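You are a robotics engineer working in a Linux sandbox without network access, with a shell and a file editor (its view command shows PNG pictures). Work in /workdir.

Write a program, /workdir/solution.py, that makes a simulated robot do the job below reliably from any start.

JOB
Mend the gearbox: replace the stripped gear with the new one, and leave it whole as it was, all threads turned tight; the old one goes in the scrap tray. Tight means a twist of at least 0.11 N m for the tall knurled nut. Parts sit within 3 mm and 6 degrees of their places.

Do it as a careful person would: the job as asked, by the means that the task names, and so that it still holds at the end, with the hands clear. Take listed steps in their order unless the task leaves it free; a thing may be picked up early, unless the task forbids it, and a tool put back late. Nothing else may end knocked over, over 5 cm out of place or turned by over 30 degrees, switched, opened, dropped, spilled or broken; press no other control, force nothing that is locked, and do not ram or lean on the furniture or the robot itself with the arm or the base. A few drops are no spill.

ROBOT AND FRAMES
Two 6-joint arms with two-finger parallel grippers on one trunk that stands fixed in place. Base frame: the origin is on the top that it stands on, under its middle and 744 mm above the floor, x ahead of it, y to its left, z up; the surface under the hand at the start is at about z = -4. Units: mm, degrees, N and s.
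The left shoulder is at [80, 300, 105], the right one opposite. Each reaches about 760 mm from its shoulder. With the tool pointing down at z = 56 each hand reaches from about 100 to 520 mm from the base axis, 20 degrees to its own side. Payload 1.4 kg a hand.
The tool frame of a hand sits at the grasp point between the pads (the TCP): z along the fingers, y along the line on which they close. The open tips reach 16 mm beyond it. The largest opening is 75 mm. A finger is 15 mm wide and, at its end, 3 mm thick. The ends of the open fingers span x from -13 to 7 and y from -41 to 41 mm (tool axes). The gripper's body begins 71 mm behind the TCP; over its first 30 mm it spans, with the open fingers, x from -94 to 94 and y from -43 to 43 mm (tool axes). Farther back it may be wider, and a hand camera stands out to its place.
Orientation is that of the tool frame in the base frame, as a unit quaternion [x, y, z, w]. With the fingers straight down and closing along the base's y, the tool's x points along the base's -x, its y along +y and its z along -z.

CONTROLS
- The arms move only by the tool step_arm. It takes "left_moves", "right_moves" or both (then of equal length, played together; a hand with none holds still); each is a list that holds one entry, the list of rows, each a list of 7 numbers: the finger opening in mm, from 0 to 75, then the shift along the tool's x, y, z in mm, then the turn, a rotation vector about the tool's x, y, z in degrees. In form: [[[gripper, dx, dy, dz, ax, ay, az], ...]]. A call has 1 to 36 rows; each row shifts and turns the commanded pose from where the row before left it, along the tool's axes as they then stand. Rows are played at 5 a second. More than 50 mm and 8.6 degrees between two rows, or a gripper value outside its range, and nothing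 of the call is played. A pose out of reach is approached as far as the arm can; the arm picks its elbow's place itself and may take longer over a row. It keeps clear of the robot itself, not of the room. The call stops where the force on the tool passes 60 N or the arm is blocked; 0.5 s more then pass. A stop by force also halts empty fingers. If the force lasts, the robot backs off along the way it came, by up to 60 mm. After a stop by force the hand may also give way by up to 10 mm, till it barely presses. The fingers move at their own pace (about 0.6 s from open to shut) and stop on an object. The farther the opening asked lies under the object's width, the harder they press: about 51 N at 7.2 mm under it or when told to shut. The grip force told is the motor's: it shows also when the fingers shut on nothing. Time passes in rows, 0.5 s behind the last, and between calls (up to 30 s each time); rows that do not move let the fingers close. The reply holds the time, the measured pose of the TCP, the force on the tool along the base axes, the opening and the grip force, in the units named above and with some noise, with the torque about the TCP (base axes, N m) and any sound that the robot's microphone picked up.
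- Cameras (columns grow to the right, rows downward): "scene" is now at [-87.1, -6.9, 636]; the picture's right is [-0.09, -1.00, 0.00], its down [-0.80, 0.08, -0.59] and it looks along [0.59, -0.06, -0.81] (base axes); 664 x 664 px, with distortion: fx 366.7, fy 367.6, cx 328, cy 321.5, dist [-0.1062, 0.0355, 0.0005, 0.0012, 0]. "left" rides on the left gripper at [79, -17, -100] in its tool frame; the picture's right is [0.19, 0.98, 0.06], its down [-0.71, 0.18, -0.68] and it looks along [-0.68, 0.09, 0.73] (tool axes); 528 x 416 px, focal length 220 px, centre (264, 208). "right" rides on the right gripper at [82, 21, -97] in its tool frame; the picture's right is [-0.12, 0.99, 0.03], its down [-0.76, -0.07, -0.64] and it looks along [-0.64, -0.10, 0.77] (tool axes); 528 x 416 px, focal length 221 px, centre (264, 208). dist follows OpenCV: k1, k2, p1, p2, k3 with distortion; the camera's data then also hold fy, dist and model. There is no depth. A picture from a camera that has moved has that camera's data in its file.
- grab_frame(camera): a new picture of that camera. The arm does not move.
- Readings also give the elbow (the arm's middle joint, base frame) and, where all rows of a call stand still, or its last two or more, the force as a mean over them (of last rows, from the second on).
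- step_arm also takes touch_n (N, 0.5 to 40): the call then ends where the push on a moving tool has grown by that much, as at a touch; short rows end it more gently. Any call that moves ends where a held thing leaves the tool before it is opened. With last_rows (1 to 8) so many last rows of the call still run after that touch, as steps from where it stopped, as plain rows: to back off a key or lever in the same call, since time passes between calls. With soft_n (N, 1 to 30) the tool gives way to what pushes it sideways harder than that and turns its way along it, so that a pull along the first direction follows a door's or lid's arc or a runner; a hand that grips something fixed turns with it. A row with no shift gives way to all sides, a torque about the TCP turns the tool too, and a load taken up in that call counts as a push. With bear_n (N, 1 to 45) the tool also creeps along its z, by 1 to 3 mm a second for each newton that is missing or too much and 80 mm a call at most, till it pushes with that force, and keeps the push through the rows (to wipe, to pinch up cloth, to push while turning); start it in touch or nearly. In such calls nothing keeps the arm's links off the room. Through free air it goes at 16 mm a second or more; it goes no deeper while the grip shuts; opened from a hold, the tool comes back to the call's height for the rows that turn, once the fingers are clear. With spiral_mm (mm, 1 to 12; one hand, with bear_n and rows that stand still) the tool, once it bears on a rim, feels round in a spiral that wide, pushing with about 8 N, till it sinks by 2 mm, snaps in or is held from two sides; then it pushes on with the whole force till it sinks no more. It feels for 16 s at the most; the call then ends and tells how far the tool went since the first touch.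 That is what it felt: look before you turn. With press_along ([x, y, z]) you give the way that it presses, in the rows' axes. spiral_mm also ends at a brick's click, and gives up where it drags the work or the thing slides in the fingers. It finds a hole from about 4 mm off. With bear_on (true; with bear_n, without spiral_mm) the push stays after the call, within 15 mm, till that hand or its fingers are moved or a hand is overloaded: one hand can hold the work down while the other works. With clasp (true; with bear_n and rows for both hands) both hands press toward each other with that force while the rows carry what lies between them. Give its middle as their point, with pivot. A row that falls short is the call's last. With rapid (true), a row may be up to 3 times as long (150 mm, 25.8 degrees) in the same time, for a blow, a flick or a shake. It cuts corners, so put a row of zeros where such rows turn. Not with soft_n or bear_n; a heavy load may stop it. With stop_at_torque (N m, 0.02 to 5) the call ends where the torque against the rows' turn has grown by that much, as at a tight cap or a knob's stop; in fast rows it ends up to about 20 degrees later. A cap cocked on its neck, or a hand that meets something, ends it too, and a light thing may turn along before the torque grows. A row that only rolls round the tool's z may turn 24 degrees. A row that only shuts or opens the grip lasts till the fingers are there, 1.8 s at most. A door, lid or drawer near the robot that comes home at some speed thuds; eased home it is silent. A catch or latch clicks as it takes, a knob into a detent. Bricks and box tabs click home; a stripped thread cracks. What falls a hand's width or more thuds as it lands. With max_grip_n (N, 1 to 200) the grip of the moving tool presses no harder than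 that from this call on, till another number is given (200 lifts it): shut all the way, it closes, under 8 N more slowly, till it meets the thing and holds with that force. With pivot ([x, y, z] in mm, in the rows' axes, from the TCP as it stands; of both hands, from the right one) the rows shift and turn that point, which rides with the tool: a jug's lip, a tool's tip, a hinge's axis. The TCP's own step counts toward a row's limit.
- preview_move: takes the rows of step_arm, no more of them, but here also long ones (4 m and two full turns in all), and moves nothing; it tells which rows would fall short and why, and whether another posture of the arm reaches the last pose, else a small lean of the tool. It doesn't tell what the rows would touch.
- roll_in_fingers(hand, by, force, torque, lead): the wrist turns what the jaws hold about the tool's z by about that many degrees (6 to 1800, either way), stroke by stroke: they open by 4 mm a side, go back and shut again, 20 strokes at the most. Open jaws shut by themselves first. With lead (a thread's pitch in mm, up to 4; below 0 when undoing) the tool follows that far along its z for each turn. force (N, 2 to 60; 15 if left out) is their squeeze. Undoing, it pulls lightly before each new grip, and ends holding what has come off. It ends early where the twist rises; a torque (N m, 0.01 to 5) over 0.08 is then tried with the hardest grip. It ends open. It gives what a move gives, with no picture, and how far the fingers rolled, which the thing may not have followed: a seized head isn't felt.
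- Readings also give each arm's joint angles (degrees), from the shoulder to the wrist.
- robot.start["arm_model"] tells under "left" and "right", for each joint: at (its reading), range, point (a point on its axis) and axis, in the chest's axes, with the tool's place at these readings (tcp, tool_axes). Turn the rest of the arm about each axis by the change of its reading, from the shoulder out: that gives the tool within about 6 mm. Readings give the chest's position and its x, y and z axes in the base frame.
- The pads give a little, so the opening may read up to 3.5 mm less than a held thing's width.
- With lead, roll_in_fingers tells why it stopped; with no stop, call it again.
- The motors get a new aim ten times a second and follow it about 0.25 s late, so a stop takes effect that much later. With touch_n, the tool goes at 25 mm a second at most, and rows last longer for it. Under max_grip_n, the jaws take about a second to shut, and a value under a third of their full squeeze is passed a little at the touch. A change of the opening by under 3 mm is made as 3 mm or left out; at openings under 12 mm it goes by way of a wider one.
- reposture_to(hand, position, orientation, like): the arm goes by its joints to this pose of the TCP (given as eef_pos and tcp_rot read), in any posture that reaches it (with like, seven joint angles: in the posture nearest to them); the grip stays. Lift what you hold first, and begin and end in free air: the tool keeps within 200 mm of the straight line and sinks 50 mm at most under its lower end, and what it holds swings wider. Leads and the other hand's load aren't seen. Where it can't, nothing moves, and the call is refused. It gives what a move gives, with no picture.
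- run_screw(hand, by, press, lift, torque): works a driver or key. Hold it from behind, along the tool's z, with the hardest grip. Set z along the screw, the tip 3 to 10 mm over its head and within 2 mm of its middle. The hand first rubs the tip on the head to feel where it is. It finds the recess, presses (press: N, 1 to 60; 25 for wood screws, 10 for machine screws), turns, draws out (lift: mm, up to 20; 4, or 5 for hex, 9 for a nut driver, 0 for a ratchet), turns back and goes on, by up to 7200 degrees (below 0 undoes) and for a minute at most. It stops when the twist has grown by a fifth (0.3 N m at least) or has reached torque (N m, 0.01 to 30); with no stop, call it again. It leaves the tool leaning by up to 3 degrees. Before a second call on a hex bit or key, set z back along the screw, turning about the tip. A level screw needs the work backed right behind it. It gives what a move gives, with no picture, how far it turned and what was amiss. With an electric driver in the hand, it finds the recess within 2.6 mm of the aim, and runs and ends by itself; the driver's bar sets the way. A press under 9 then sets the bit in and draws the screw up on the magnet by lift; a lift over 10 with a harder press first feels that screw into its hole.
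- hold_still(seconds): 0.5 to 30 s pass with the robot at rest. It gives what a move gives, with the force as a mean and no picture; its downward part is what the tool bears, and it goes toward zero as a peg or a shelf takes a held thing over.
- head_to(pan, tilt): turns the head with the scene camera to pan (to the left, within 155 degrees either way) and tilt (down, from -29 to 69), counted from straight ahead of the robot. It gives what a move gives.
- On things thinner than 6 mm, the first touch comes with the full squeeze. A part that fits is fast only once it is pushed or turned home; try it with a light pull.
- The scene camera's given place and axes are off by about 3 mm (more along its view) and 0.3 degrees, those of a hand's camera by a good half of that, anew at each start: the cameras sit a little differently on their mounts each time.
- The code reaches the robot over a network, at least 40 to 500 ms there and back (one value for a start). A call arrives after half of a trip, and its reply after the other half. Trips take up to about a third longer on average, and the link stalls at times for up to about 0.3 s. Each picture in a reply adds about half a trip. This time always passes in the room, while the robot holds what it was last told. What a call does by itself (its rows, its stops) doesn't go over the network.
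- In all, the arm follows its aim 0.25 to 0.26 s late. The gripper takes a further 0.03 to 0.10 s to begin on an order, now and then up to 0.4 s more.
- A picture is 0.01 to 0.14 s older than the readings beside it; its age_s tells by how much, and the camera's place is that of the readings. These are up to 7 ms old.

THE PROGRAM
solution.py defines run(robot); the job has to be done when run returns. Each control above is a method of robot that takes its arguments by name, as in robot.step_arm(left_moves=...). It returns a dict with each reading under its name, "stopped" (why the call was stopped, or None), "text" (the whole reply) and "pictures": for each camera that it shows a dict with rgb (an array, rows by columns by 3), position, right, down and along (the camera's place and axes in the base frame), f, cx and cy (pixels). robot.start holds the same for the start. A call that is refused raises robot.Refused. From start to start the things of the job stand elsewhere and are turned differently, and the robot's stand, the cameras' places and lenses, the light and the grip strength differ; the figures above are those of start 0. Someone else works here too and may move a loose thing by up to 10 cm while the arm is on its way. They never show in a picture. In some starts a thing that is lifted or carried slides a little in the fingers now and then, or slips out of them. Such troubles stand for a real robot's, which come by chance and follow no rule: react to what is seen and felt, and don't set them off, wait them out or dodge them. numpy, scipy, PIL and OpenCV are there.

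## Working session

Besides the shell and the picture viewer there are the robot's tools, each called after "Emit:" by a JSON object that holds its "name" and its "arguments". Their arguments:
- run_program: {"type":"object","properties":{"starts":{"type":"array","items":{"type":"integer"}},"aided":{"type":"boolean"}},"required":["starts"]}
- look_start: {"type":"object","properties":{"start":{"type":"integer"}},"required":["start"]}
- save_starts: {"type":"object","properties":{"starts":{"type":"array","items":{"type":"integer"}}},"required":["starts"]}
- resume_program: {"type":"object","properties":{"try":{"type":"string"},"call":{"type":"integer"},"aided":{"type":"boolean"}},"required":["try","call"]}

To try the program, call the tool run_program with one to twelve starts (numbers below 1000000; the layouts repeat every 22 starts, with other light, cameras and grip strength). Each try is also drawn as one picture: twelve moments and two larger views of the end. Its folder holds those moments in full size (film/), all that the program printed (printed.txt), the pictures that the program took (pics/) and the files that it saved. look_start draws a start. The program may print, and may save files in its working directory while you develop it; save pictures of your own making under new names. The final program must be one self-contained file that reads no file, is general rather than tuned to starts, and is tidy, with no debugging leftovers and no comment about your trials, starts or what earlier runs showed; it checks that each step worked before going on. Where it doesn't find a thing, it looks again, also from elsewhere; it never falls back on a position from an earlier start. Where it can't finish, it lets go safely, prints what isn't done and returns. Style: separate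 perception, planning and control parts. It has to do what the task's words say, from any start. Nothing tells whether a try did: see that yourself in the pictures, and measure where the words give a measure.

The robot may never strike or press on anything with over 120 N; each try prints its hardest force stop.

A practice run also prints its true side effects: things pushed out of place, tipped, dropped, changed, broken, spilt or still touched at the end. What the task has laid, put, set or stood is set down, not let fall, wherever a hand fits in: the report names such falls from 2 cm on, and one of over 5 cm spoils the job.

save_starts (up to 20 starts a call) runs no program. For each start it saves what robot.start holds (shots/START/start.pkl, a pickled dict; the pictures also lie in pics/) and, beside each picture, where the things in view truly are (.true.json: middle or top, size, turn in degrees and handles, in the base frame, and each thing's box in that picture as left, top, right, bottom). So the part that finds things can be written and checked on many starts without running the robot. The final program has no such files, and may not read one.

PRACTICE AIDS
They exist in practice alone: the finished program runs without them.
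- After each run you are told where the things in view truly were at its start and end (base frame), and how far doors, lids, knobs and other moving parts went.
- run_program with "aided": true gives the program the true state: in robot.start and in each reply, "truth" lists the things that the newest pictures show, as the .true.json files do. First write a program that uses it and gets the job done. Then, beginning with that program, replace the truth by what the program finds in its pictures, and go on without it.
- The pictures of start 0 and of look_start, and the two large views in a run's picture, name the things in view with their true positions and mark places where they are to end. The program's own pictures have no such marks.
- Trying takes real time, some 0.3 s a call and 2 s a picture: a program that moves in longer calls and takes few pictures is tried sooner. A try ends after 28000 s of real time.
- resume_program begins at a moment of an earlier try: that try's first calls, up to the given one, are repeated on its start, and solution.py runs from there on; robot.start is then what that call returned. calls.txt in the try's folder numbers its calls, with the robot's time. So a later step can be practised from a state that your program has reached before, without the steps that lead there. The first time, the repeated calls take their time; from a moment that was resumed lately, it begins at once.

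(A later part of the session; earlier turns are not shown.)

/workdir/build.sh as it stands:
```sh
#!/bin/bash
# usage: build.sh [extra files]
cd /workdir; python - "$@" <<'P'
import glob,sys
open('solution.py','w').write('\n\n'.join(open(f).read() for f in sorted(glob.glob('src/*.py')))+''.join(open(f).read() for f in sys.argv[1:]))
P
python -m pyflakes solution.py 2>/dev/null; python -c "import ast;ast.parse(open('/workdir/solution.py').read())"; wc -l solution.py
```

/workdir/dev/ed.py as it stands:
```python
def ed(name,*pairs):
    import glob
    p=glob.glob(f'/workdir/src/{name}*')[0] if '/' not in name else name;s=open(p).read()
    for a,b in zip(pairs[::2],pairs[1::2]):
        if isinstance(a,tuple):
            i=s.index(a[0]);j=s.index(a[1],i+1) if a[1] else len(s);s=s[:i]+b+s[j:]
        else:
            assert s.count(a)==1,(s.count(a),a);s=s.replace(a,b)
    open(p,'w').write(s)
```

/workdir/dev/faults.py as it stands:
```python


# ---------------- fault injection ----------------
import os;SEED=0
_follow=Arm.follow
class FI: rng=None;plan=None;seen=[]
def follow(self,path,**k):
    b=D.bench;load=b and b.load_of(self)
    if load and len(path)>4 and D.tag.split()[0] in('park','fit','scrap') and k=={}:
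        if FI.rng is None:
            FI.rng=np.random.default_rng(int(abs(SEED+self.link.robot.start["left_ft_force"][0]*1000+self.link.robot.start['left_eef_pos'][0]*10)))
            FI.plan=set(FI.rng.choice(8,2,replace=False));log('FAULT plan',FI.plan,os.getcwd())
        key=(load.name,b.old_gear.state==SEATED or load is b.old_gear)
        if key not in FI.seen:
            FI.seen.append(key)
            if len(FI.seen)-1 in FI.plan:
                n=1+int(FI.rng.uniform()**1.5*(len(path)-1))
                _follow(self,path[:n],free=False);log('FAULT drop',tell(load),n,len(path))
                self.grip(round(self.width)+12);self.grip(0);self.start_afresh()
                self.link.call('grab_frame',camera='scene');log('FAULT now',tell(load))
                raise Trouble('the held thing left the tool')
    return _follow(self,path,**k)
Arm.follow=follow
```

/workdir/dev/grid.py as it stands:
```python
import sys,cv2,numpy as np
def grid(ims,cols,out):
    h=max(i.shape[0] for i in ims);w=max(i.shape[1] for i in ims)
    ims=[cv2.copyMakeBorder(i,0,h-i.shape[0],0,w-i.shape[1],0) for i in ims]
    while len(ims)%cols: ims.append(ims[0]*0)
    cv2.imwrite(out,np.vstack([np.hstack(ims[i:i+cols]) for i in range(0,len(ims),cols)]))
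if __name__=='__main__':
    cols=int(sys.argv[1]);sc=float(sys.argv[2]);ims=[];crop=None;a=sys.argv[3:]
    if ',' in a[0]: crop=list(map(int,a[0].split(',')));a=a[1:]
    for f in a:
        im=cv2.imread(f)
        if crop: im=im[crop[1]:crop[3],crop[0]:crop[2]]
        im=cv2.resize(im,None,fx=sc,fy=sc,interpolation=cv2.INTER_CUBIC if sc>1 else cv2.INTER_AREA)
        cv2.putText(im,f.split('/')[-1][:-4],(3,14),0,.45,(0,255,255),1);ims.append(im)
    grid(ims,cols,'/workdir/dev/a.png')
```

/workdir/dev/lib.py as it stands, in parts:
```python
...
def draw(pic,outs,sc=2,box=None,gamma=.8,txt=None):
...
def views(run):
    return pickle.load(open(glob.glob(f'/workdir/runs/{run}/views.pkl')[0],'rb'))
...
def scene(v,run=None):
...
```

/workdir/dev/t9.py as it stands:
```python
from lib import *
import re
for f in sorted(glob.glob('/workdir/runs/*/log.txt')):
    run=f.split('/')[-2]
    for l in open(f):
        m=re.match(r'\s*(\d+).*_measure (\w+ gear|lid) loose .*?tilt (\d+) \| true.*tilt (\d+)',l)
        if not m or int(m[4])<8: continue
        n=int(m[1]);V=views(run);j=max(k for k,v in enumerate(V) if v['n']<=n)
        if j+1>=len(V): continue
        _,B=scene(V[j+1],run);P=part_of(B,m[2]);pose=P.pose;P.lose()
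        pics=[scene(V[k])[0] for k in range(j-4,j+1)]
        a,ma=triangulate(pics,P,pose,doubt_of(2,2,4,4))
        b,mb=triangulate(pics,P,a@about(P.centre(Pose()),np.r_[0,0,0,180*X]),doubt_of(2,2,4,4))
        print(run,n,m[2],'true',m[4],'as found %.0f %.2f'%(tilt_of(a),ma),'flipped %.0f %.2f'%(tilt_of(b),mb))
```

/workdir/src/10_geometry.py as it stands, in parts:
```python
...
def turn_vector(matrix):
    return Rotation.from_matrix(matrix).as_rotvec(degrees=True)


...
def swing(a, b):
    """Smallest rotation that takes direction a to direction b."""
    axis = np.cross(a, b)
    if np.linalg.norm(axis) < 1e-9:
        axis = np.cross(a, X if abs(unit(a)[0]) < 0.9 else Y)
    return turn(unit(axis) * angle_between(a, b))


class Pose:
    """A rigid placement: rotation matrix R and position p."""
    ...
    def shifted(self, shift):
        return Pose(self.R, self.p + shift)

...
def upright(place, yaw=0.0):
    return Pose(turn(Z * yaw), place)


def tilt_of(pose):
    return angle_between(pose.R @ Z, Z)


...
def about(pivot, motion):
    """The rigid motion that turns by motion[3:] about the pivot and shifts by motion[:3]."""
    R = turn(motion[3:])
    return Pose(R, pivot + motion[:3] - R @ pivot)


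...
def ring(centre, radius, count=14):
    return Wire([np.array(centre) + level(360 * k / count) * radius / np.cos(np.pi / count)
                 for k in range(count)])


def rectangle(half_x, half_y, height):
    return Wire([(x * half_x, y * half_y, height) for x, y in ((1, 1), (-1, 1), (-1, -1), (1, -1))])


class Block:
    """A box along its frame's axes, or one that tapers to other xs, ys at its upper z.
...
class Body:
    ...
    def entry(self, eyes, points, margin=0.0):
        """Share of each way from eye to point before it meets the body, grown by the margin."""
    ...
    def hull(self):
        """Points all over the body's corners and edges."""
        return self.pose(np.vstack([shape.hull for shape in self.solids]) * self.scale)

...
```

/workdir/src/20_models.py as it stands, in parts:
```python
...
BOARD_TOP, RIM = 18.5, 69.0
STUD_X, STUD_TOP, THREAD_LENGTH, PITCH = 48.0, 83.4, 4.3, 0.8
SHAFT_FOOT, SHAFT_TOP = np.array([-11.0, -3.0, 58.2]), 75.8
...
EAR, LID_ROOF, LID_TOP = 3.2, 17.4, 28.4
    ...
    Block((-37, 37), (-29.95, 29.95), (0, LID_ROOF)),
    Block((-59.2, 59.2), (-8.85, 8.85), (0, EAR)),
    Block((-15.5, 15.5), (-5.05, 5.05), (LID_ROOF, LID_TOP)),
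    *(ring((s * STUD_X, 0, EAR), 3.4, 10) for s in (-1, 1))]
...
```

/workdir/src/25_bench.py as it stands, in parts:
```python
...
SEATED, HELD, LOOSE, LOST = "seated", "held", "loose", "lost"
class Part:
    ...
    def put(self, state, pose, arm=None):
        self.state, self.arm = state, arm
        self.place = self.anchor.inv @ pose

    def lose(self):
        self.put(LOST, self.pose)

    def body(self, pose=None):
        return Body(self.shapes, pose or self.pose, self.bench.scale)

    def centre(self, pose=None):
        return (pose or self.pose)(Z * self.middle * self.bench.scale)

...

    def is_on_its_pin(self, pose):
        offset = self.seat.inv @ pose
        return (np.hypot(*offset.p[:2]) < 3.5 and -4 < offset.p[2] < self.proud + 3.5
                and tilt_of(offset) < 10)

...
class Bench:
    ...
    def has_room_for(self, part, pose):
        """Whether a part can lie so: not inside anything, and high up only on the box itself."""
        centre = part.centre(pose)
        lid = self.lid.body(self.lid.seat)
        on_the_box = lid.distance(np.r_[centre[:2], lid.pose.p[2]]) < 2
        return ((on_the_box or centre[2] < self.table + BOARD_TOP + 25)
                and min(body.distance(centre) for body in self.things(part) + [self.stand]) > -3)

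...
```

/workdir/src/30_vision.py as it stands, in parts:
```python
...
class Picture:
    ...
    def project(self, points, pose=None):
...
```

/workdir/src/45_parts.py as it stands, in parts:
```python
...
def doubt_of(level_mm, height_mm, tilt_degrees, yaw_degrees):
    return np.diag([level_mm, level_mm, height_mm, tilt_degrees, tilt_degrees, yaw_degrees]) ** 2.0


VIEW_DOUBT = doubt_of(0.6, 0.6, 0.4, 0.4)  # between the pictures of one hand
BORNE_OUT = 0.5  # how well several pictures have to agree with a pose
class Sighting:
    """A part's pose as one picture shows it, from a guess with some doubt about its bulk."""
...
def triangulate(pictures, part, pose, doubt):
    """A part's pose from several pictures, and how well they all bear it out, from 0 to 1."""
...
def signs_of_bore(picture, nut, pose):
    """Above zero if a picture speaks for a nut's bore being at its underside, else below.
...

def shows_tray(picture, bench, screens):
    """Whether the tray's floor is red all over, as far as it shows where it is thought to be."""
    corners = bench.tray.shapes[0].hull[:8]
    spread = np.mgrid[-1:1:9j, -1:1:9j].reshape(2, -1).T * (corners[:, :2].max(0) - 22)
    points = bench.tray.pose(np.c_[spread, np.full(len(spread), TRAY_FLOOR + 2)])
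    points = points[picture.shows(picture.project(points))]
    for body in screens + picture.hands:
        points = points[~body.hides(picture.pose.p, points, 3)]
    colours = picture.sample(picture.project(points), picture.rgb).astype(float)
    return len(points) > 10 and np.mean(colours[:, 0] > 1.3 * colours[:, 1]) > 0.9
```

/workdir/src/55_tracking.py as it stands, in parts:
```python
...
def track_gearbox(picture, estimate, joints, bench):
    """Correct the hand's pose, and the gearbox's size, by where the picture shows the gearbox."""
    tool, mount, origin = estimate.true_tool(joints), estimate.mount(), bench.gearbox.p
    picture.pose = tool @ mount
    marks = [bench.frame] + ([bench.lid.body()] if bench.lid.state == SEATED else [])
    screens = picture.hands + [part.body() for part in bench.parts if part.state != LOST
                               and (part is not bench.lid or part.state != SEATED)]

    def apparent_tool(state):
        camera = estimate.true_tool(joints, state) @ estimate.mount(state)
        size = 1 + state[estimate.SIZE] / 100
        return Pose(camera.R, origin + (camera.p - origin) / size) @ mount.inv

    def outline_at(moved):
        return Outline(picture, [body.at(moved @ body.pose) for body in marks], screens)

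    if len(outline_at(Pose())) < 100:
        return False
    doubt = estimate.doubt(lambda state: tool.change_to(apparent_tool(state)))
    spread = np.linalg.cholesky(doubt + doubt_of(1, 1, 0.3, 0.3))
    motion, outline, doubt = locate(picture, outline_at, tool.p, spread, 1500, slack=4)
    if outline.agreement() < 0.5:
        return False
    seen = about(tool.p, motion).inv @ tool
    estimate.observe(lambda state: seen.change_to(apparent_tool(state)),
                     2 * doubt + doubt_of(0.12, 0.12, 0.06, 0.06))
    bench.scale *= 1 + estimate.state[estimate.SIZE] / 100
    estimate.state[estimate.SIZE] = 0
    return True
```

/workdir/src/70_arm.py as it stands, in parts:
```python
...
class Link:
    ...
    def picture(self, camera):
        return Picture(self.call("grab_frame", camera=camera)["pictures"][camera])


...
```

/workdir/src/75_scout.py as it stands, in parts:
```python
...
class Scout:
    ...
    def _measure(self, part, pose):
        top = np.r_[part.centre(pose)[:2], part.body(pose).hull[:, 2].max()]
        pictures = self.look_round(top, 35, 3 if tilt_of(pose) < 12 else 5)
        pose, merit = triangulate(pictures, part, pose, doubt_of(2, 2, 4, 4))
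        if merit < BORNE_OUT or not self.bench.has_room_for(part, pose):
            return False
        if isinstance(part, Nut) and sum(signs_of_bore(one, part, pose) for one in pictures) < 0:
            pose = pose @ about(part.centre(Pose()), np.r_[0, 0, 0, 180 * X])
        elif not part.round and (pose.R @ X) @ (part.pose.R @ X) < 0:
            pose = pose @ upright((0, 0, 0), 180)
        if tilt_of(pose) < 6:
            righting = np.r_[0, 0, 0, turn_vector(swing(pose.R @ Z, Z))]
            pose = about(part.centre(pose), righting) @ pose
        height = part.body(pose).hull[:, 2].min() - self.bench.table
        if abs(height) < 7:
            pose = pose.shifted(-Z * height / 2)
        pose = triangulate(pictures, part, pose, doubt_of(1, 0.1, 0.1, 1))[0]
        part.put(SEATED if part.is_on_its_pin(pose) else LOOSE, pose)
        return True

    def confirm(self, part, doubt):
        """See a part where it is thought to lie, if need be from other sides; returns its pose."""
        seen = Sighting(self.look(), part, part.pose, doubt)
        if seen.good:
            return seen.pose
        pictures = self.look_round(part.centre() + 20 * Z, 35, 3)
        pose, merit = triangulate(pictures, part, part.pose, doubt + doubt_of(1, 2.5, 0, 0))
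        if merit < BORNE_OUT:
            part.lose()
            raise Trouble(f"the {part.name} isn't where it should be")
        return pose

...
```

View /workdir/dev/a.png

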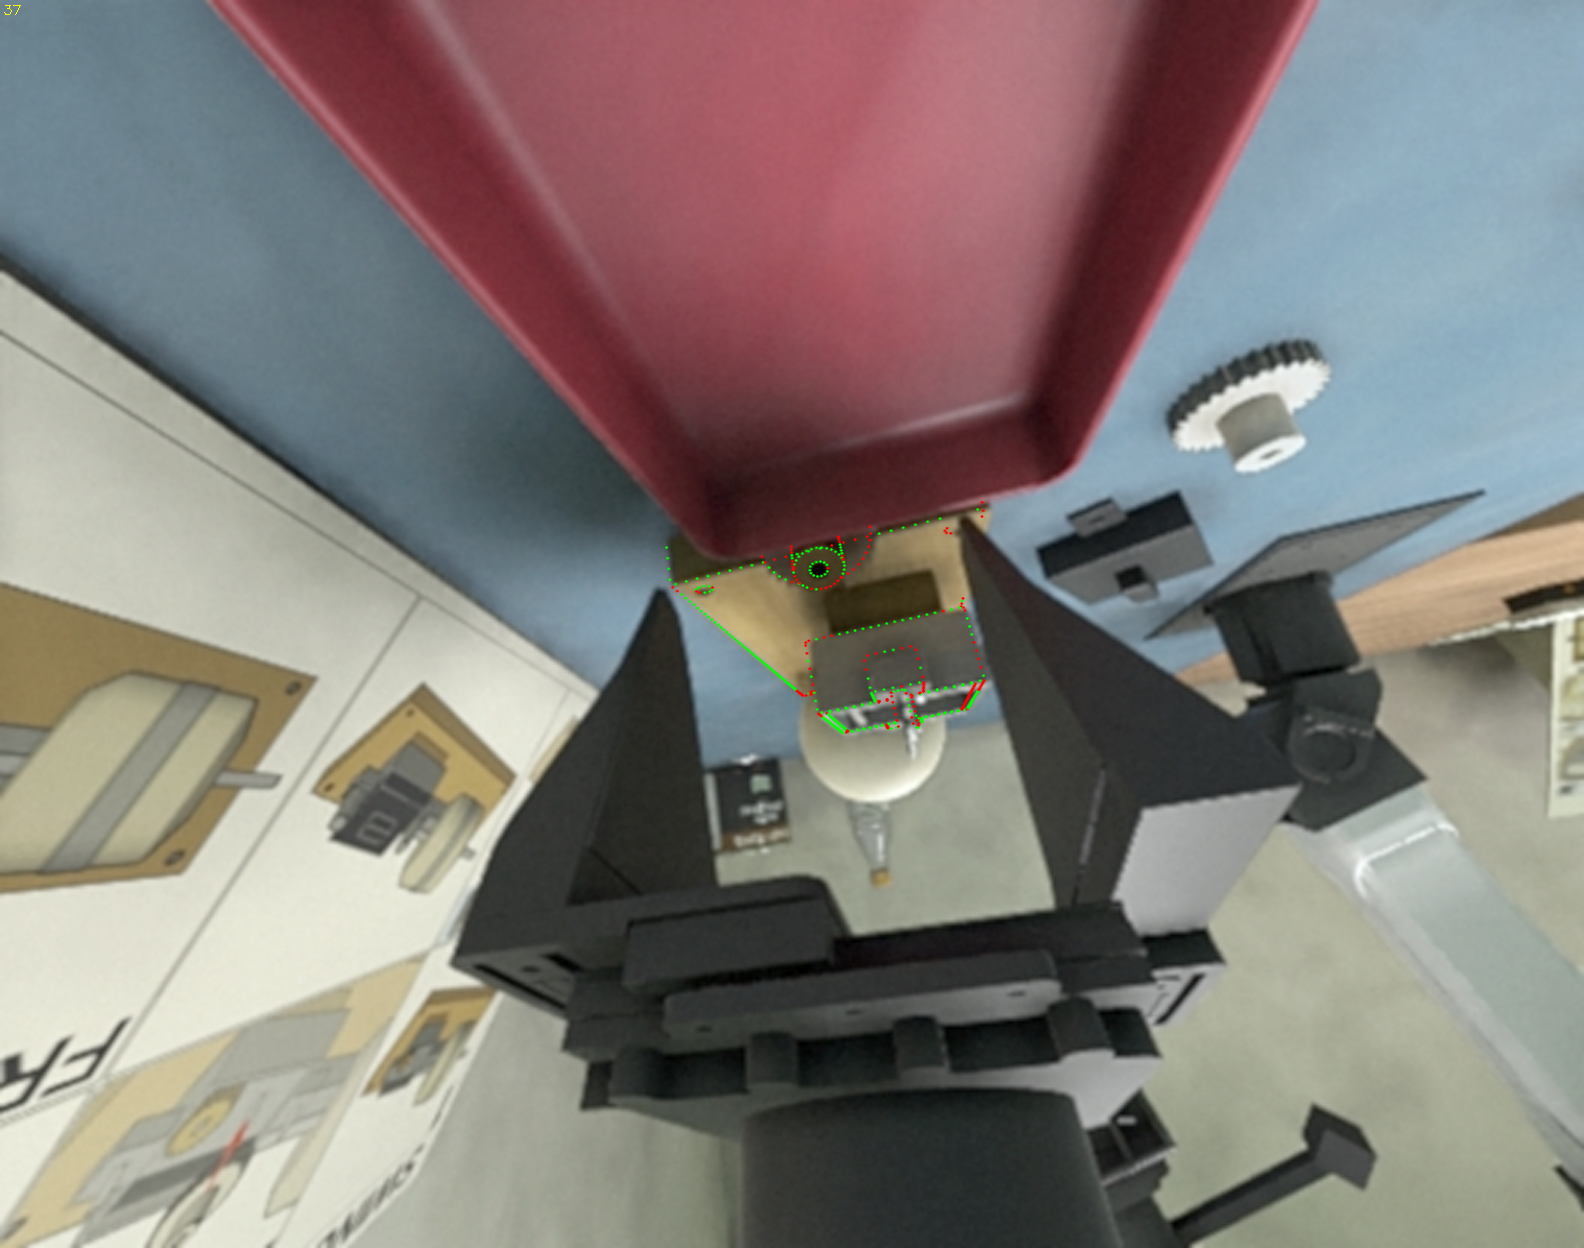

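```bash
cd /workdir/dev && python - <<'E'
from ed import ed
ed('55','''    screens = picture.hands + [part.body() for part in bench.parts if part.state != LOST
                               and (part is not bench.lid or part.state != SEATED)]
''','''    screens = picture.hands + [bench.tray] + [
        part.body() for part in bench.parts
        if part.state != LOST and (part is not bench.lid or part.state != SEATED)]
''')
ed('20','48.0, 83.4, 4.3, 0.8','48.0, 83.4, 4.7, 0.8')
ed('25','''    def is_on_its_pin(self, pose):''','''    def turned_over(self, pose):
        return pose @ about(self.centre(Pose()), np.r_[0, 0, 0, 180 * X])

    def is_on_its_pin(self, pose):''')
ed('45','''def shows_tray(picture''','''def measure_part(pictures, part, guess):
    """Just how a part lies, and which way up, from close pictures; None if they don't show it."""
    guesses = [guess]
    if isinstance(part, Gear) and tilt_of(guess) > 90:  # its disc alone fits either way up
        guesses.append(part.turned_over(guess))
    pose, merit = max((triangulate(pictures, part, pose, doubt_of(2, 2, 4, 4)) for pose in guesses),
                      key=lambda entry: entry[1])
    if merit < BORNE_OUT or not part.bench.has_room_for(part, pose):
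        return None
    if isinstance(part, Nut) and sum(signs_of_bore(one, part, pose) for one in pictures) < 0:
        pose = part.turned_over(pose)
    elif not part.round and (pose.R @ X) @ (part.pose.R @ X) < 0:
        pose = pose @ upright((0, 0, 0), 180)
    if tilt_of(pose) < 6:
        pose = about(part.centre(pose), np.r_[0, 0, 0, turn_vector(swing(pose.R @ Z, Z))]) @ pose
    height = part.body(pose).hull[:, 2].min() - part.bench.table
    if abs(height) < 7:
        pose = pose.shifted(-Z * height / 2)
    return triangulate(pictures, part, pose, doubt_of(1, 0.1, 0.1, 1))[0]


def shows_tray(picture''')
s=open('../src/75_scout.py').read()
a=s.index('        pose, merit = triangulate(pictures, part, pose, doubt_of(2, 2, 4, 4))');b=s.index('    def confirm(')
s=s[:a]+'''        pose = measure_part(pictures, part, pose)
        if pose is not None:
            part.put(SEATED if part.is_on_its_pin(pose) else LOOSE, pose)
        return pose is not None

'''+s[b:]
open('../src/75_scout.py','w').write(s)
E
cd .. && grep -n "THREAD_LENGTH" src/* && sed -n '/FAULT drop lid/,/fit inner/p' runs/023_start42/log.txt | grep -v "look [0-9]\|sight" | cut -c1-170 | head -90
```

```text
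src/20_models.py:8:STUD_X, STUD_TOP, THREAD_LENGTH, PITCH = 48.0, 83.4, 4.7, 0.8
src/25_bench.py:82:    radius, middle, proud = NUT_RADIUS, NUT_HEIGHT / 2, THREAD_LENGTH
src/80_skills.py:183:        nut.place = Pose(p=Z * np.clip(nut.place.p[2], 0, THREAD_LENGTH))
src/80_skills.py:199:            nut.place = Pose(p=Z * np.clip(height, 0, THREAD_LENGTH))
src/80_skills.py:243:        if not gauge.tight or height > THREAD_LENGTH - 1:
 354  487s   FAULT drop lid held [-15.  -35.4 110.1] tilt 0 | true-est [ 1.1 -1.3  0.9] tilt 0 12 16
 357  490s   FAULT now lid held [-15.5 -35.1 110.2] tilt 0 | true-est [  12.2 -159.6  -95.2] tilt 180
 357  490s  !! Trouble: the held thing left the tool.
 357  490s  recover
 360  493s  fit lid
 372  510s    look_round [125.5  17.7   5. ] 3 
 387  531s     look_round [121.2  17.6  26. ] 5 cpu 1.1
 387  531s    _measure lid loose [  -5.1 -195.3   15.5] tilt 180 | true-est [ 1.7  0.6 -0.5] tilt 180 cpu 1.6
 387  531s   find lid loose [  -5.1 -195.3   15.5] tilt 180 | true-est [ 1.7  0.6 -0.5] tilt 180 cpu 8.8
 387  531s    find lid loose [  -5.1 -195.3   15.5] tilt 180 | true-est [ 1.7  0.6 -0.5] tilt 180 
 388  531s    grasp right lean 141 world 39 roll 51 at [120.7  17.2  24.4] 
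 401  554s     look_round [120.6  17.1  35.9] 3 
 401  554s  !! Trouble: the lid isn't where it should be.
 401  554s  recover
 403  557s  fit lid
 414  572s    look_round [124.8  17.8   5. ] 3 
 425  594s    look_round [124.7  17.7   5. ] 3 
 434  606s    look_round [120.6  17.1  20. ] 3 
 443  619s    look_round [315.2  34.3  90.8] 3 
 452  630s    look_round [233.9  85.4  20. ] 3 
 461  643s    look_round [326.6 -65.1  20. ] 3 
 471  662s    look_round [419.5  46.2  20. ] 3 
 480  675s    look_round [404.8 175.3  20. ] 3 
 489  690s    look_round [220.3 204.6  20. ] 3 
 499  707s    look_round [ 436.1 -147.4   20. ] 3 
 508  722s    look_round [ 110. -130.    5.] 3 
 517  736s    look_round [110.   0.   5.] 3 
 532  753s     look_round [121.4  18.1  25.6] 5 cpu 1.1
 532  753s    _measure lid loose [  -5.6 -194.9   15.2] tilt 179 | true-est [ 2.2  0.2 -0.2] tilt 180 cpu 1.6
 532  753s   find lid loose [  -5.6 -194.9   15.2] tilt 179 | true-est [ 2.2  0.2 -0.2] tilt 180 cpu 75.1
 532  753s    find lid loose [  -5.6 -194.9   15.2] tilt 179 | true-est [ 2.2  0.2 -0.2] tilt 180 
 533  753s    grasp right lean 141 world 39 roll 51 at [121.1  17.8  24.1] 
 544  766s     look_round [121.   17.7  35.6] 3 
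 544  766s  !! Trouble: the lid isn't where it should be.
 544  766s  recover
 546  769s  fit lid
 557  785s    look_round [125.6  17.8   5. ] 3 
 568  806s    look_round [125.6  17.4   5. ] 3 
 577  818s    look_round [121.   17.7  20. ] 3 
 586  831s    look_round [315.2  34.3  90.8] 3 
 595  842s    look_round [233.9  85.4  20. ] 3 
 604  856s    look_round [326.6 -65.1  20. ] 3 
 614  874s    look_round [419.5  46.2  20. ] 3 
 623  888s    look_round [404.8 175.3  20. ] 3 
 632  904s    look_round [220.3 204.6  20. ] 3 
 642  921s    look_round [ 436.3 -147.3   20. ] 3 
 651  935s    look_round [ 110. -130.    5.] 3 
 660  950s    look_round [110.   0.   5.] 3 
 675  967s     look_round [121.   17.8  25.9] 5 cpu 1.1
 675  967s    _measure lid loose [  -5.7 -194.9   15.3] tilt 179 | true-est [ 2.3  0.2 -0.3] tilt 180 cpu 1.6
 675  967s   find lid loose [  -5.7 -194.9   15.3] tilt 179 | true-est [ 2.3  0.2 -0.3] tilt 180 cpu 76.9
 675  967s    find lid loose [  -5.7 -194.9   15.3] tilt 179 | true-est [ 2.3  0.2 -0.3] tilt 180 
 676  967s    grasp right lean 141 world 39 roll 51 at [121.1  17.8  24.1] 
 687  981s     look_round [121.   17.8  35.6] 3 
 687  981s    confirm lid moved [ 0.1 -0.1  1.4  0.2 -0.2 -0.1] cpu 1.3
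 694  993s   take lid held [  -4.  -194.5   29.1] tilt 179 | true-est [ 2.6 -0.4 -2.1] tilt 179 w 16.8 cpu 1.4
 694  993s   park lid
 695  993s    parking [139.1  38.3  48.6] tilt 68 roll -132 cpu 1.5
 697  999s    check_hold lid held [ -33.8 -179.    73.8] tilt 68 | true-est [ 0.7 -1.5  0.2] tilt 69 place [-41.9  -0.   42.3] 
 707 1010s     lower -0.0 
 710 1014s     _let_go lid lost [ -37.4 -179.7   60. ] tilt 67 | true-est [ 19.8  12.7 -45. ] tilt 0 w 30.7 
 710 1014s    _stand lid lost [ -37.4 -179.7   60. ] tilt 67 | true-est [ 19.8  12.7 -45. ] tilt 0 w 30.7 
 722 1029s     look_round [149.3  34.9   5. ] 3 
 731 1044s      look_round [152.1 134.   23.1] 3 
 731 1044s     _measure lid loose [-116.4 -151.3   14.3] tilt 0 | true-est [ 0.9 -0.5  0.7] tilt 0 cpu 1.0
 731 1044s    find lid loose [-116.4 -151.3   14.3] tilt 0 | true-est [ 0.9 -0.5  0.7] tilt 0 cpu 8.1
 736 1044s    grasp right lean 16 world 16 roll 43 at [151.7 132.7  -4.6] 
 738 1048s    confirm lid moved [ 0.   0.4 -0.3 -0.   0.1 -0. ] 
 747 1059s   take lid held [-116.6 -152.    22.1] tilt 0 | true-est [ 1.  -0.8  1.9] tilt 1 w 10.8 cpu 8.4
 750 1063s   check_hold lid held [ -2.5   1.9 105.4] tilt 1 | true-est [ 1.7 -0.8  2.6] tilt 0 place [ 6.1  0.1 35. ] 
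 763 1077s   lower -0.4 
 766 1081s   _let_go lid loose [-0.6  1.1 81.2] tilt 1 | true-est [ 1.6 -1.2  1.8] tilt 0 w 24.7 
 767 1081s   confirm lid moved [ 0.7  0.2 -0.8 -0.   0.3  0.1] 
 767 1081s  fit inner nut
```

```bash
cd /workdir/dev && python - <<'E'
from ed import ed
ed('20','''    Block((-59.2, 59.2), (-8.85, 8.85), (0, EAR)),
''','''    *(Block((s * 34.5, s * 59.2), (-8.85, 8.85), (0, EAR)) for s in (-1, 1)),
''')
from lib import *
run='023_start42';V=views(run);ims=[]
for n in (387,532):
    j=max(k for k,v in enumerate(V) if v['n']<=n)
    _,B=scene(V[j+1],run);P=B.lid;pose=P.pose;P.lose()
    for k in range(j-3,j+1):
        pic=scene(V[k])[0];s=Sighting(pic,P,pose,VIEW_DOUBT,0);c=pic.project(P.centre(pose))
        ims.append(draw(pic,[s.outline],2,(c[0]-100,c[1]-90,c[0]+100,c[1]+90),gamma=.6,txt='%d %.2f'%(k,s.agreement)))
grid(ims,4,'a.png')
E
python t9.py | grep lid
```

```text
019_start42 369 lid true 180 as found 180 0.95 flipped 0 0.57
023_start42 387 lid true 180 as found 180 0.91 flipped 0 0.56
023_start42 532 lid true 180 as found 179 0.74 flipped 1 0.00
023_start42 675 lid true 180 as found 179 0.74 flipped 1 0.00
```

View /workdir/dev/a.png

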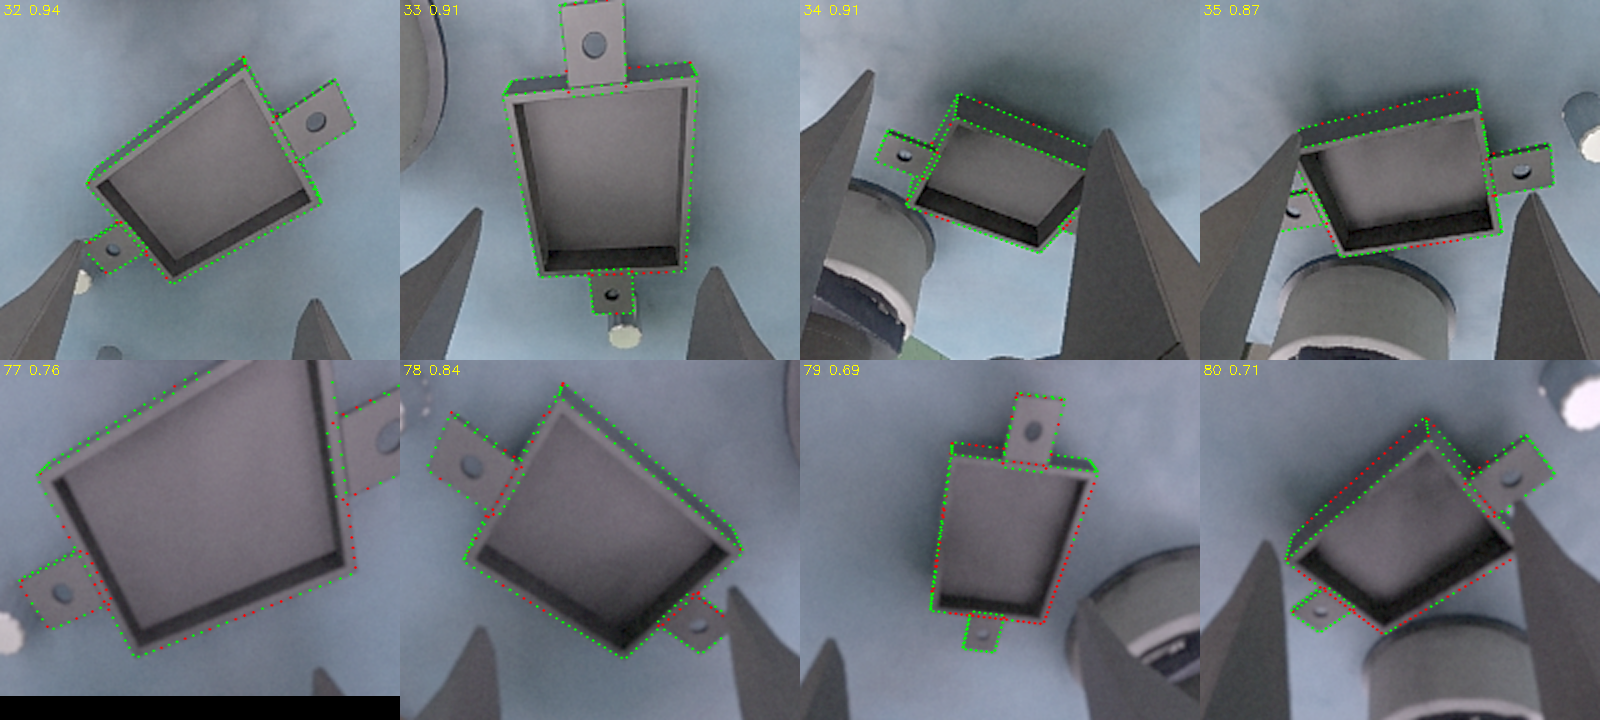

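```bash
cd /workdir/dev && python - <<'E'
from ed import ed
ed('20','''    Block((-37, 37), (-29.95, 29.95), (0, LID_ROOF)),
''','''    Block((-37, 37), (-29.95, 29.95), (0, LID_ROOF)), rectangle(34.15, 27.15, 0),
''','''    *(ring((s * STUD_X, 0, EAR), 3.4, 10) for s in (-1, 1))]''','''    *(ring((s * STUD_X, 0, z), 3.4, 10) for s in (-1, 1) for z in (0, EAR))]''')
E
python t9.py | grep lid; sed -i 's/SEED=0/SEED=7/' faults.py; cd ..; ./build.sh dev/debug.py dev/faults.py
```

```text
019_start42 369 lid true 180 as found 180 0.95 flipped 0 0.57
023_start42 387 lid true 180 as found 180 0.92 flipped 0 0.56
023_start42 532 lid true 180 as found 180 0.76 flipped 0 0.00
023_start42 675 lid true 180 as found 180 0.75 flipped 0 0.00
2328 solution.py
```

Emit:
{"name": "run_program", "arguments": {"starts": [0,1,2,3,4,5,7,10,12,13,14,17], "aided": true}}

```text
start 0: the program ran to its end; ended at 426 s after 318 calls; force stops 0; side effects: sg lid is still touched; picture: runs/027_start0/film.png
truly, at the start (base frame, mm): new gear middle [262.0, -15.0, 7.0], turned 78.0 degrees; gearbox lid middle [326.0, 124.0, 75.0], turned -96.0 degrees; tall knurled nut middle [332.0, 169.0, 78.0], turned -96.0 degrees; tall knurled nut middle [321.0, 79.0, 78.0], turned -96.0 degrees; scrap top [388.0, -29.0, 0.0], turned 103.0 degrees; scrap tray middle [388.0, -29.0, 9.0], turned 103.0 degrees; gearbox leaflet middle [614.0, 94.0, 124.0], turned -86.0 degrees
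truly, at the end (base frame, mm): new gear middle [262.0, -15.0, 7.0], turned 78.0 degrees; gearbox lid middle [190.0, 120.0, 121.0], turned -127.0 degrees; tall knurled nut middle [179.0, 2.0, 9.0], turned -136.0 degrees; tall knurled nut middle [269.0, 46.0, 9.0], turned -146.0 degrees; stripped gear middle [325.0, 134.0, 62.0], turned -96.0 degrees; scrap top [388.0, -29.0, 0.0], turned 103.0 degrees; scrap tray middle [388.0, -29.0, 9.0], turned 103.0 degrees; gearbox leaflet middle [614.0, 94.0, 124.0], turned -86.0 degrees
Trouble: the held thing left the tool.
Trouble: there is no clear way for the right hand.
Trouble: there is no clear way for the right hand.
Trouble: there is no clear way for the right hand.
Trouble: there is no clear way for the right hand.
Trouble: there is no clear way for the right hand.
Trouble: there is no clear way for the right hand.
Trouble: there is no clear way for the right hand.
Trouble: there is no clear way for the right hand.
Trouble: there is no clear way for the right hand.
Trouble: there is no clear way for the right hand.
Trouble: there is no clear way for the right hand.
Not done: take off the lid, scrap the stripped gear, fit the new gear, fit the lid, screw on the inner nut, screw on the outer nut, take the hands clear.

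start 1: the program ran to its end; ended at 1373 s after 905 calls; force stops 0; side effects: none; picture: runs/027_start1/film.png
truly, at the start (base frame, mm): new gear middle [214.0, -42.0, 9.0], turned 79.0 degrees; gearbox lid middle [325.0, 55.0, 80.0], turned -91.0 degrees; tall knurled nut middle [326.0, 102.0, 84.0], turned 52.0 degrees; tall knurled nut middle [324.0, 7.0, 84.0], turned 138.0 degrees; scrap top [380.0, -131.0, 1.0], turned -148.0 degrees; scrap tray middle [380.0, -131.0, 10.0], turned -148.0 degrees; gearbox leaflet middle [586.0, 149.0, 123.0], turned -93.0 degrees
truly, at the end (base frame, mm): gearbox lid middle [325.0, 55.0, 80.0], turned -91.0 degrees; tall knurled nut middle [326.0, 102.0, 83.0], turned 108.0 degrees; tall knurled nut middle [324.0, 7.0, 83.0], turned 79.0 degrees; stripped gear middle [381.0, -132.0, 13.0], turned 138.0 degrees; scrap top [380.0, -131.0, 1.0], turned -148.0 degrees; scrap tray middle [380.0, -131.0, 10.0], turned -148.0 degrees; gearbox leaflet middle [586.0, 149.0, 123.0], turned -93.0 degrees
Trouble: the held thing left the tool.
Trouble: the held thing left the tool.
The inner nut is tight, at 0.39 N m.
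The outer nut is tight, at 0.34 N m.
The gearbox is mended.

start 2: the program ran to its end; ended at 1630 s after 1194 calls; force stops 0; side effects: none; picture: runs/027_start2/film.png
truly, at the start (base frame, mm): new gear middle [136.0, -21.0, 2.0], turned -174.0 degrees; gearbox lid middle [228.0, 48.0, 72.0], turned -85.0 degrees; tall knurled nut middle [225.0, 94.0, 75.0], turned -85.0 degrees; tall knurled nut middle [232.0, 1.0, 75.0], turned -85.0 degrees; scrap top [335.0, -157.0, -5.0], turned -85.0 degrees; scrap tray middle [335.0, -157.0, 4.0], turned -85.0 degrees; gearbox leaflet middle [513.0, 88.0, 130.0], turned -92.0 degrees
truly, at the end (base frame, mm): gearbox lid middle [228.0, 47.0, 72.0], turned -86.0 degrees; tall knurled nut middle [225.0, 94.0, 75.0], turned -51.0 degrees; tall knurled nut middle [232.0, 1.0, 75.0], turned 128.0 degrees; stripped gear middle [336.0, -156.0, 6.0], turned -141.0 degrees; scrap top [336.0, -156.0, -5.0], turned -85.0 degrees; scrap tray middle [336.0, -156.0, 4.0], turned -85.0 degrees; gearbox leaflet middle [513.0, 88.0, 130.0], turned -92.0 degrees
Trouble: the held thing left the tool.
Trouble: the held thing left the tool.
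The inner nut is tight, at 0.30 N m.
Trouble: the right hand stopped: stopped in row 5 (right hand): the held thing left the tool; the commanded pose is now the measured one.
The outer nut is tight, at 0.32 N m.
The gearbox is mended.

start 3: the program ran to its end; ended at 943 s after 741 calls; force stops 0; side effects: none; picture: runs/027_start3/film.png
truly, at the start (base frame, mm): new gear middle [88.0, -98.0, 4.0], turned -69.0 degrees; gearbox lid middle [301.0, 47.0, 74.0], turned -83.0 degrees; tall knurled nut middle [295.0, 93.0, 76.0], turned -83.0 degrees; tall knurled nut middle [306.0, 1.0, 76.0], turned -83.0 degrees; scrap top [388.0, -82.0, -4.0], turned -11.0 degrees; gearbox leaflet middle [526.0, 232.0, 125.0], turned -87.0 degrees; scrap tray middle [388.0, -82.0, 6.0], turned -11.0 degrees
truly, at the end (base frame, mm): gearbox lid middle [300.0, 47.0, 74.0], turned -84.0 degrees; tall knurled nut middle [295.0, 93.0, 76.0], turned -124.0 degrees; tall knurled nut middle [306.0, 1.0, 76.0], turned 67.0 degrees; stripped gear middle [388.0, -82.0, 8.0], turned 159.0 degrees; scrap top [388.0, -82.0, -4.0], turned -11.0 degrees; gearbox leaflet middle [526.0, 232.0, 125.0], turned -87.0 degrees; scrap tray middle [388.0, -82.0, 6.0], turned -11.0 degrees
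Trouble: the held thing left the tool.
Trouble: the held thing left the tool.
The inner nut is tight, at 0.43 N m.
The outer nut is tight, at 0.57 N m.
The gearbox is mended.

start 4: the program ran to its end; ended at 1291 s after 912 calls; force stops 0; side effects: none; picture: runs/027_start4/film.png
truly, at the start (base frame, mm): new gear middle [217.0, 112.0, 6.0], turned 177.0 degrees; gearbox lid middle [289.0, 142.0, 78.0], turned -87.0 degrees; tall knurled nut middle [287.0, 189.0, 82.0], turned 153.0 degrees; tall knurled nut middle [292.0, 94.0, 82.0], turned 94.0 degrees; scrap top [369.0, 4.0, -2.0], turned -163.0 degrees; gearbox leaflet middle [589.0, 135.0, 125.0], turned -88.0 degrees; scrap tray middle [369.0, 4.0, 8.0], turned -163.0 degrees
truly, at the end (base frame, mm): gearbox lid middle [290.0, 142.0, 77.0], turned -88.0 degrees; tall knurled nut middle [287.0, 189.0, 80.0], turned -90.0 degrees; tall knurled nut middle [292.0, 94.0, 80.0], turned -150.0 degrees; stripped gear middle [369.0, 3.0, 10.0], turned 24.0 degrees; scrap top [369.0, 4.0, -2.0], turned -163.0 degrees; scrap tray middle [369.0, 4.0, 8.0], turned -163.0 degrees; gearbox leaflet middle [589.0, 135.0, 125.0], turned -88.0 degrees
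Trouble: the held thing left the tool.
Trouble: the held thing left the tool.
The inner nut is tight, at 0.36 N m.
The outer nut is tight, at 0.20 N m.
The gearbox is mended.

start 5: the program ran to its end; ended at 1089 s after 810 calls; force stops 0; side effects: none; picture: runs/027_start5/film.png
truly, at the start (base frame, mm): new gear middle [225.0, 32.0, 11.0], turned 131.0 degrees; gearbox lid middle [274.0, 107.0, 77.0], turned -91.0 degrees; tall knurled nut middle [275.0, 151.0, 81.0], turned 70.0 degrees; tall knurled nut middle [273.0, 62.0, 80.0], turned -91.0 degrees; scrap top [359.0, -94.0, 3.0], turned -88.0 degrees; gearbox leaflet middle [567.0, 239.0, 131.0], turned -95.0 degrees; scrap tray middle [359.0, -94.0, 13.0], turned -88.0 degrees
truly, at the end (base frame, mm): gearbox lid middle [274.0, 107.0, 77.0], turned -91.0 degrees; tall knurled nut middle [275.0, 151.0, 80.0], turned 170.0 degrees; tall knurled nut middle [273.0, 62.0, 80.0], turned -82.0 degrees; stripped gear middle [364.0, -99.0, 15.0], turned -9.0 degrees; scrap top [359.0, -94.0, 3.0], turned -88.0 degrees; scrap tray middle [359.0, -94.0, 13.0], turned -88.0 degrees; gearbox leaflet middle [567.0, 239.0, 131.0], turned -95.0 degrees
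Trouble: the held thing left the tool.
The inner nut is tight, at 0.25 N m.
Trouble: the held thing left the tool.
The outer nut is tight, at 0.19 N m.
The gearbox is mended.

start 7: the program ran to its end; ended at 1355 s after 1003 calls; force stops 0; side effects: none; picture: runs/027_start7/film.png
truly, at the start (base frame, mm): new gear middle [367.0, 88.0, 5.0], turned 80.0 degrees; gearbox lid middle [269.0, 116.0, 76.0], turned -91.0 degrees; tall knurled nut middle [270.0, 163.0, 79.0], turned -91.0 degrees; tall knurled nut middle [267.0, 68.0, 79.0], turned -91.0 degrees; scrap top [369.0, -94.0, -3.0], turned -91.0 degrees; scrap tray middle [369.0, -94.0, 6.0], turned -91.0 degrees; gearbox leaflet middle [557.0, 73.0, 127.0], turned -98.0 degrees
truly, at the end (base frame, mm): gearbox lid middle [269.0, 116.0, 76.0], turned -92.0 degrees; tall knurled nut middle [270.0, 163.0, 79.0], turned 15.0 degrees; tall knurled nut middle [267.0, 68.0, 79.0], turned 143.0 degrees; stripped gear middle [368.0, -99.0, 8.0], turned -165.0 degrees; scrap top [369.0, -94.0, -3.0], turned -91.0 degrees; scrap tray middle [369.0, -94.0, 6.0], turned -91.0 degrees; gearbox leaflet middle [557.0, 73.0, 127.0], turned -98.0 degrees
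Trouble: the held thing left the tool.
Trouble: the held thing left the tool.
The inner nut is tight, at 0.58 N m.
The outer nut is tight, at 0.57 N m.
The gearbox is mended.

start 10: the program ran to its end; ended at 937 s after 805 calls; force stops 0; side effects: none; picture: runs/027_start10/film.png
truly, at the start (base frame, mm): new gear middle [17.0, 136.0, 9.0], turned 69.0 degrees; gearbox lid middle [252.0, 134.0, 76.0], turned -85.0 degrees; tall knurled nut middle [248.0, 178.0, 79.0], turned -85.0 degrees; tall knurled nut middle [255.0, 89.0, 80.0], turned 108.0 degrees; scrap top [326.0, -26.0, 2.0], turned -100.0 degrees; gearbox leaflet middle [575.0, 90.0, 136.0], turned -87.0 degrees; scrap tray middle [326.0, -26.0, 12.0], turned -100.0 degrees
truly, at the end (base frame, mm): gearbox lid middle [251.0, 134.0, 76.0], turned -85.0 degrees; tall knurled nut middle [248.0, 178.0, 79.0], turned -83.0 degrees; tall knurled nut middle [255.0, 89.0, 79.0], turned -131.0 degrees; stripped gear middle [329.0, -27.0, 13.0], turned -100.0 degrees; scrap top [326.0, -26.0, 2.0], turned -100.0 degrees; scrap tray middle [326.0, -26.0, 12.0], turned -100.0 degrees; gearbox leaflet middle [575.0, 90.0, 136.0], turned -87.0 degrees
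Trouble: the held thing left the tool.
The inner nut is tight, at 0.40 N m.
Trouble: the outer nut isn't where it should be.
Trouble: the held thing left the tool.
The outer nut is tight, at 0.38 N m.
The gearbox is mended.

start 12: the program ran to its end; ended at 505 s after 316 calls; force stops 0; side effects: sg lid is still touched; picture: runs/027_start12/film.png
truly, at the start (base frame, mm): new gear middle [155.0, -85.0, 7.0], turned -167.0 degrees; gearbox lid middle [321.0, 111.0, 75.0], turned -89.0 degrees; tall knurled nut middle [320.0, 157.0, 78.0], turned -89.0 degrees; tall knurled nut middle [321.0, 66.0, 78.0], turned 13.0 degrees; scrap top [418.0, -108.0, -1.0], turned -88.0 degrees; scrap tray middle [418.0, -108.0, 9.0], turned -88.0 degrees; gearbox leaflet middle [601.0, 163.0, 122.0], turned -84.0 degrees
truly, at the end (base frame, mm): new gear middle [155.0, -85.0, 7.0], turned -167.0 degrees; gearbox lid middle [190.0, 131.0, 123.0], turned -180.0 degrees; tall knurled nut middle [212.0, -29.0, 9.0], turned 103.0 degrees; tall knurled nut middle [288.0, -13.0, 9.0], turned -122.0 degrees; stripped gear middle [318.0, 122.0, 62.0], turned -89.0 degrees; scrap tray middle [418.0, -108.0, 9.0], turned -88.0 degrees; gearbox leaflet middle [601.0, 163.0, 122.0], turned -84.0 degrees
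Trouble: the held thing left the tool.
Trouble: there is no clear way for the right hand.
Trouble: there is no clear way for the right hand.
Trouble: there is no clear way for the right hand.
Trouble: there is no clear way for the right hand.
Trouble: there is no clear way for the right hand.
Trouble: there is no clear way for the right hand.
Trouble: there is no clear way for the right hand.
Trouble: there is no clear way for the right hand.
Trouble: there is no clear way for the right hand.
Trouble: there is no clear way for the right hand.
Trouble: there is no clear way for the right hand.
Not done: take off the lid, scrap the stripped gear, fit the new gear, fit the lid, screw on the inner nut, screw on the outer nut, take the hands clear.

start 13: the program ran to its end; ended at 996 s after 775 calls; force stops 0; side effects: none; picture: runs/027_start13/film.png
truly, at the start (base frame, mm): new gear middle [134.0, 24.0, 3.0], turned -22.0 degrees; gearbox lid middle [295.0, 27.0, 75.0], turned -87.0 degrees; tall knurled nut middle [293.0, 74.0, 79.0], turned 7.0 degrees; tall knurled nut middle [298.0, -21.0, 78.0], turned 174.0 degrees; scrap top [379.0, -154.0, -5.0], turned -70.0 degrees; scrap tray middle [379.0, -154.0, 4.0], turned -70.0 degrees; gearbox leaflet middle [612.0, -4.0, 122.0], turned -84.0 degrees
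truly, at the end (base frame, mm): gearbox lid middle [296.0, 26.0, 75.0], turned -88.0 degrees; tall knurled nut middle [293.0, 74.0, 78.0], turned 115.0 degrees; tall knurled nut middle [340.0, -86.0, -1.0], turned -103.0 degrees; stripped gear middle [378.0, -153.0, 7.0], turned 156.0 degrees; scrap top [379.0, -154.0, -5.0], turned -70.0 degrees; scrap tray middle [379.0, -154.0, 4.0], turned -70.0 degrees
Trouble: the held thing left the tool.
Trouble: the outer nut didn't meet the ground where it should.
The inner nut is tight, at 0.26 N m.
Trouble: the held thing left the tool.
Trouble: no hand gets at the outer nut.
Trouble: no hand gets at the outer nut.
Trouble: no hand gets at the outer nut.
Trouble: no hand gets at the outer nut.
Trouble: no hand gets at the outer nut.
Not done: screw on the outer nut.

start 14: the program ran to its end; ended at 977 s after 801 calls; force stops 0; side effects: none; picture: runs/027_start14/film.png
truly, at the start (base frame, mm): new gear middle [103.0, -8.0, 7.0], turned 141.0 degrees; gearbox lid middle [212.0, 54.0, 76.0], turned -96.0 degrees; tall knurled nut middle [217.0, 99.0, 80.0], turned -14.0 degrees; tall knurled nut middle [208.0, 8.0, 80.0], turned 177.0 degrees; scrap top [271.0, -84.0, -1.0], turned 92.0 degrees; scrap tray middle [271.0, -84.0, 9.0], turned 92.0 degrees; gearbox leaflet middle [458.0, -70.0, 119.0], turned -98.0 degrees
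truly, at the end (base frame, mm): gearbox lid middle [213.0, 54.0, 76.0], turned -96.0 degrees; tall knurled nut middle [217.0, 99.0, 79.0], turned 88.0 degrees; tall knurled nut middle [208.0, 8.0, 79.0], turned -119.0 degrees; stripped gear middle [272.0, -85.0, 11.0], turned -150.0 degrees; scrap top [271.0, -84.0, -1.0], turned 92.0 degrees; scrap tray middle [271.0, -84.0, 9.0], turned 92.0 degrees; gearbox leaflet middle [458.0, -70.0, 119.0], turned -98.0 degrees
Trouble: the held thing left the tool.
Trouble: the held thing left the tool.
The inner nut is tight, at 0.40 N m.
The outer nut is tight, at 0.41 N m.
The gearbox is mended.

start 17: the program ran to its end; ended at 1163 s after 805 calls; force stops 0; side effects: none; picture: runs/027_start17/film.png
truly, at the start (base frame, mm): new gear middle [172.0, -29.0, 4.0], turned 65.0 degrees; gearbox lid middle [304.0, 128.0, 73.0], turned -84.0 degrees; tall knurled nut middle [299.0, 175.0, 76.0], turned -84.0 degrees; tall knurled nut middle [309.0, 82.0, 76.0], turned -84.0 degrees; scrap top [387.0, -30.0, -4.0], turned 65.0 degrees; gearbox leaflet middle [602.0, 166.0, 126.0], turned -91.0 degrees; scrap tray middle [387.0, -30.0, 6.0], turned 65.0 degrees
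truly, at the end (base frame, mm): gearbox lid middle [303.0, 129.0, 73.0], turned -84.0 degrees; tall knurled nut middle [299.0, 175.0, 76.0], turned 22.0 degrees; tall knurled nut middle [309.0, 82.0, 76.0], turned 21.0 degrees; stripped gear middle [384.0, -24.0, 7.0], turned -56.0 degrees; scrap top [387.0, -30.0, -4.0], turned 65.0 degrees; scrap tray middle [387.0, -30.0, 6.0], turned 65.0 degrees; gearbox leaflet middle [602.0, 166.0, 126.0], turned -91.0 degrees
Trouble: the held thing left the tool.
Trouble: the held thing left the tool.
The inner nut is tight, at 0.32 N m.
The outer nut is tight, at 0.32 N m.
The gearbox is mended.
```

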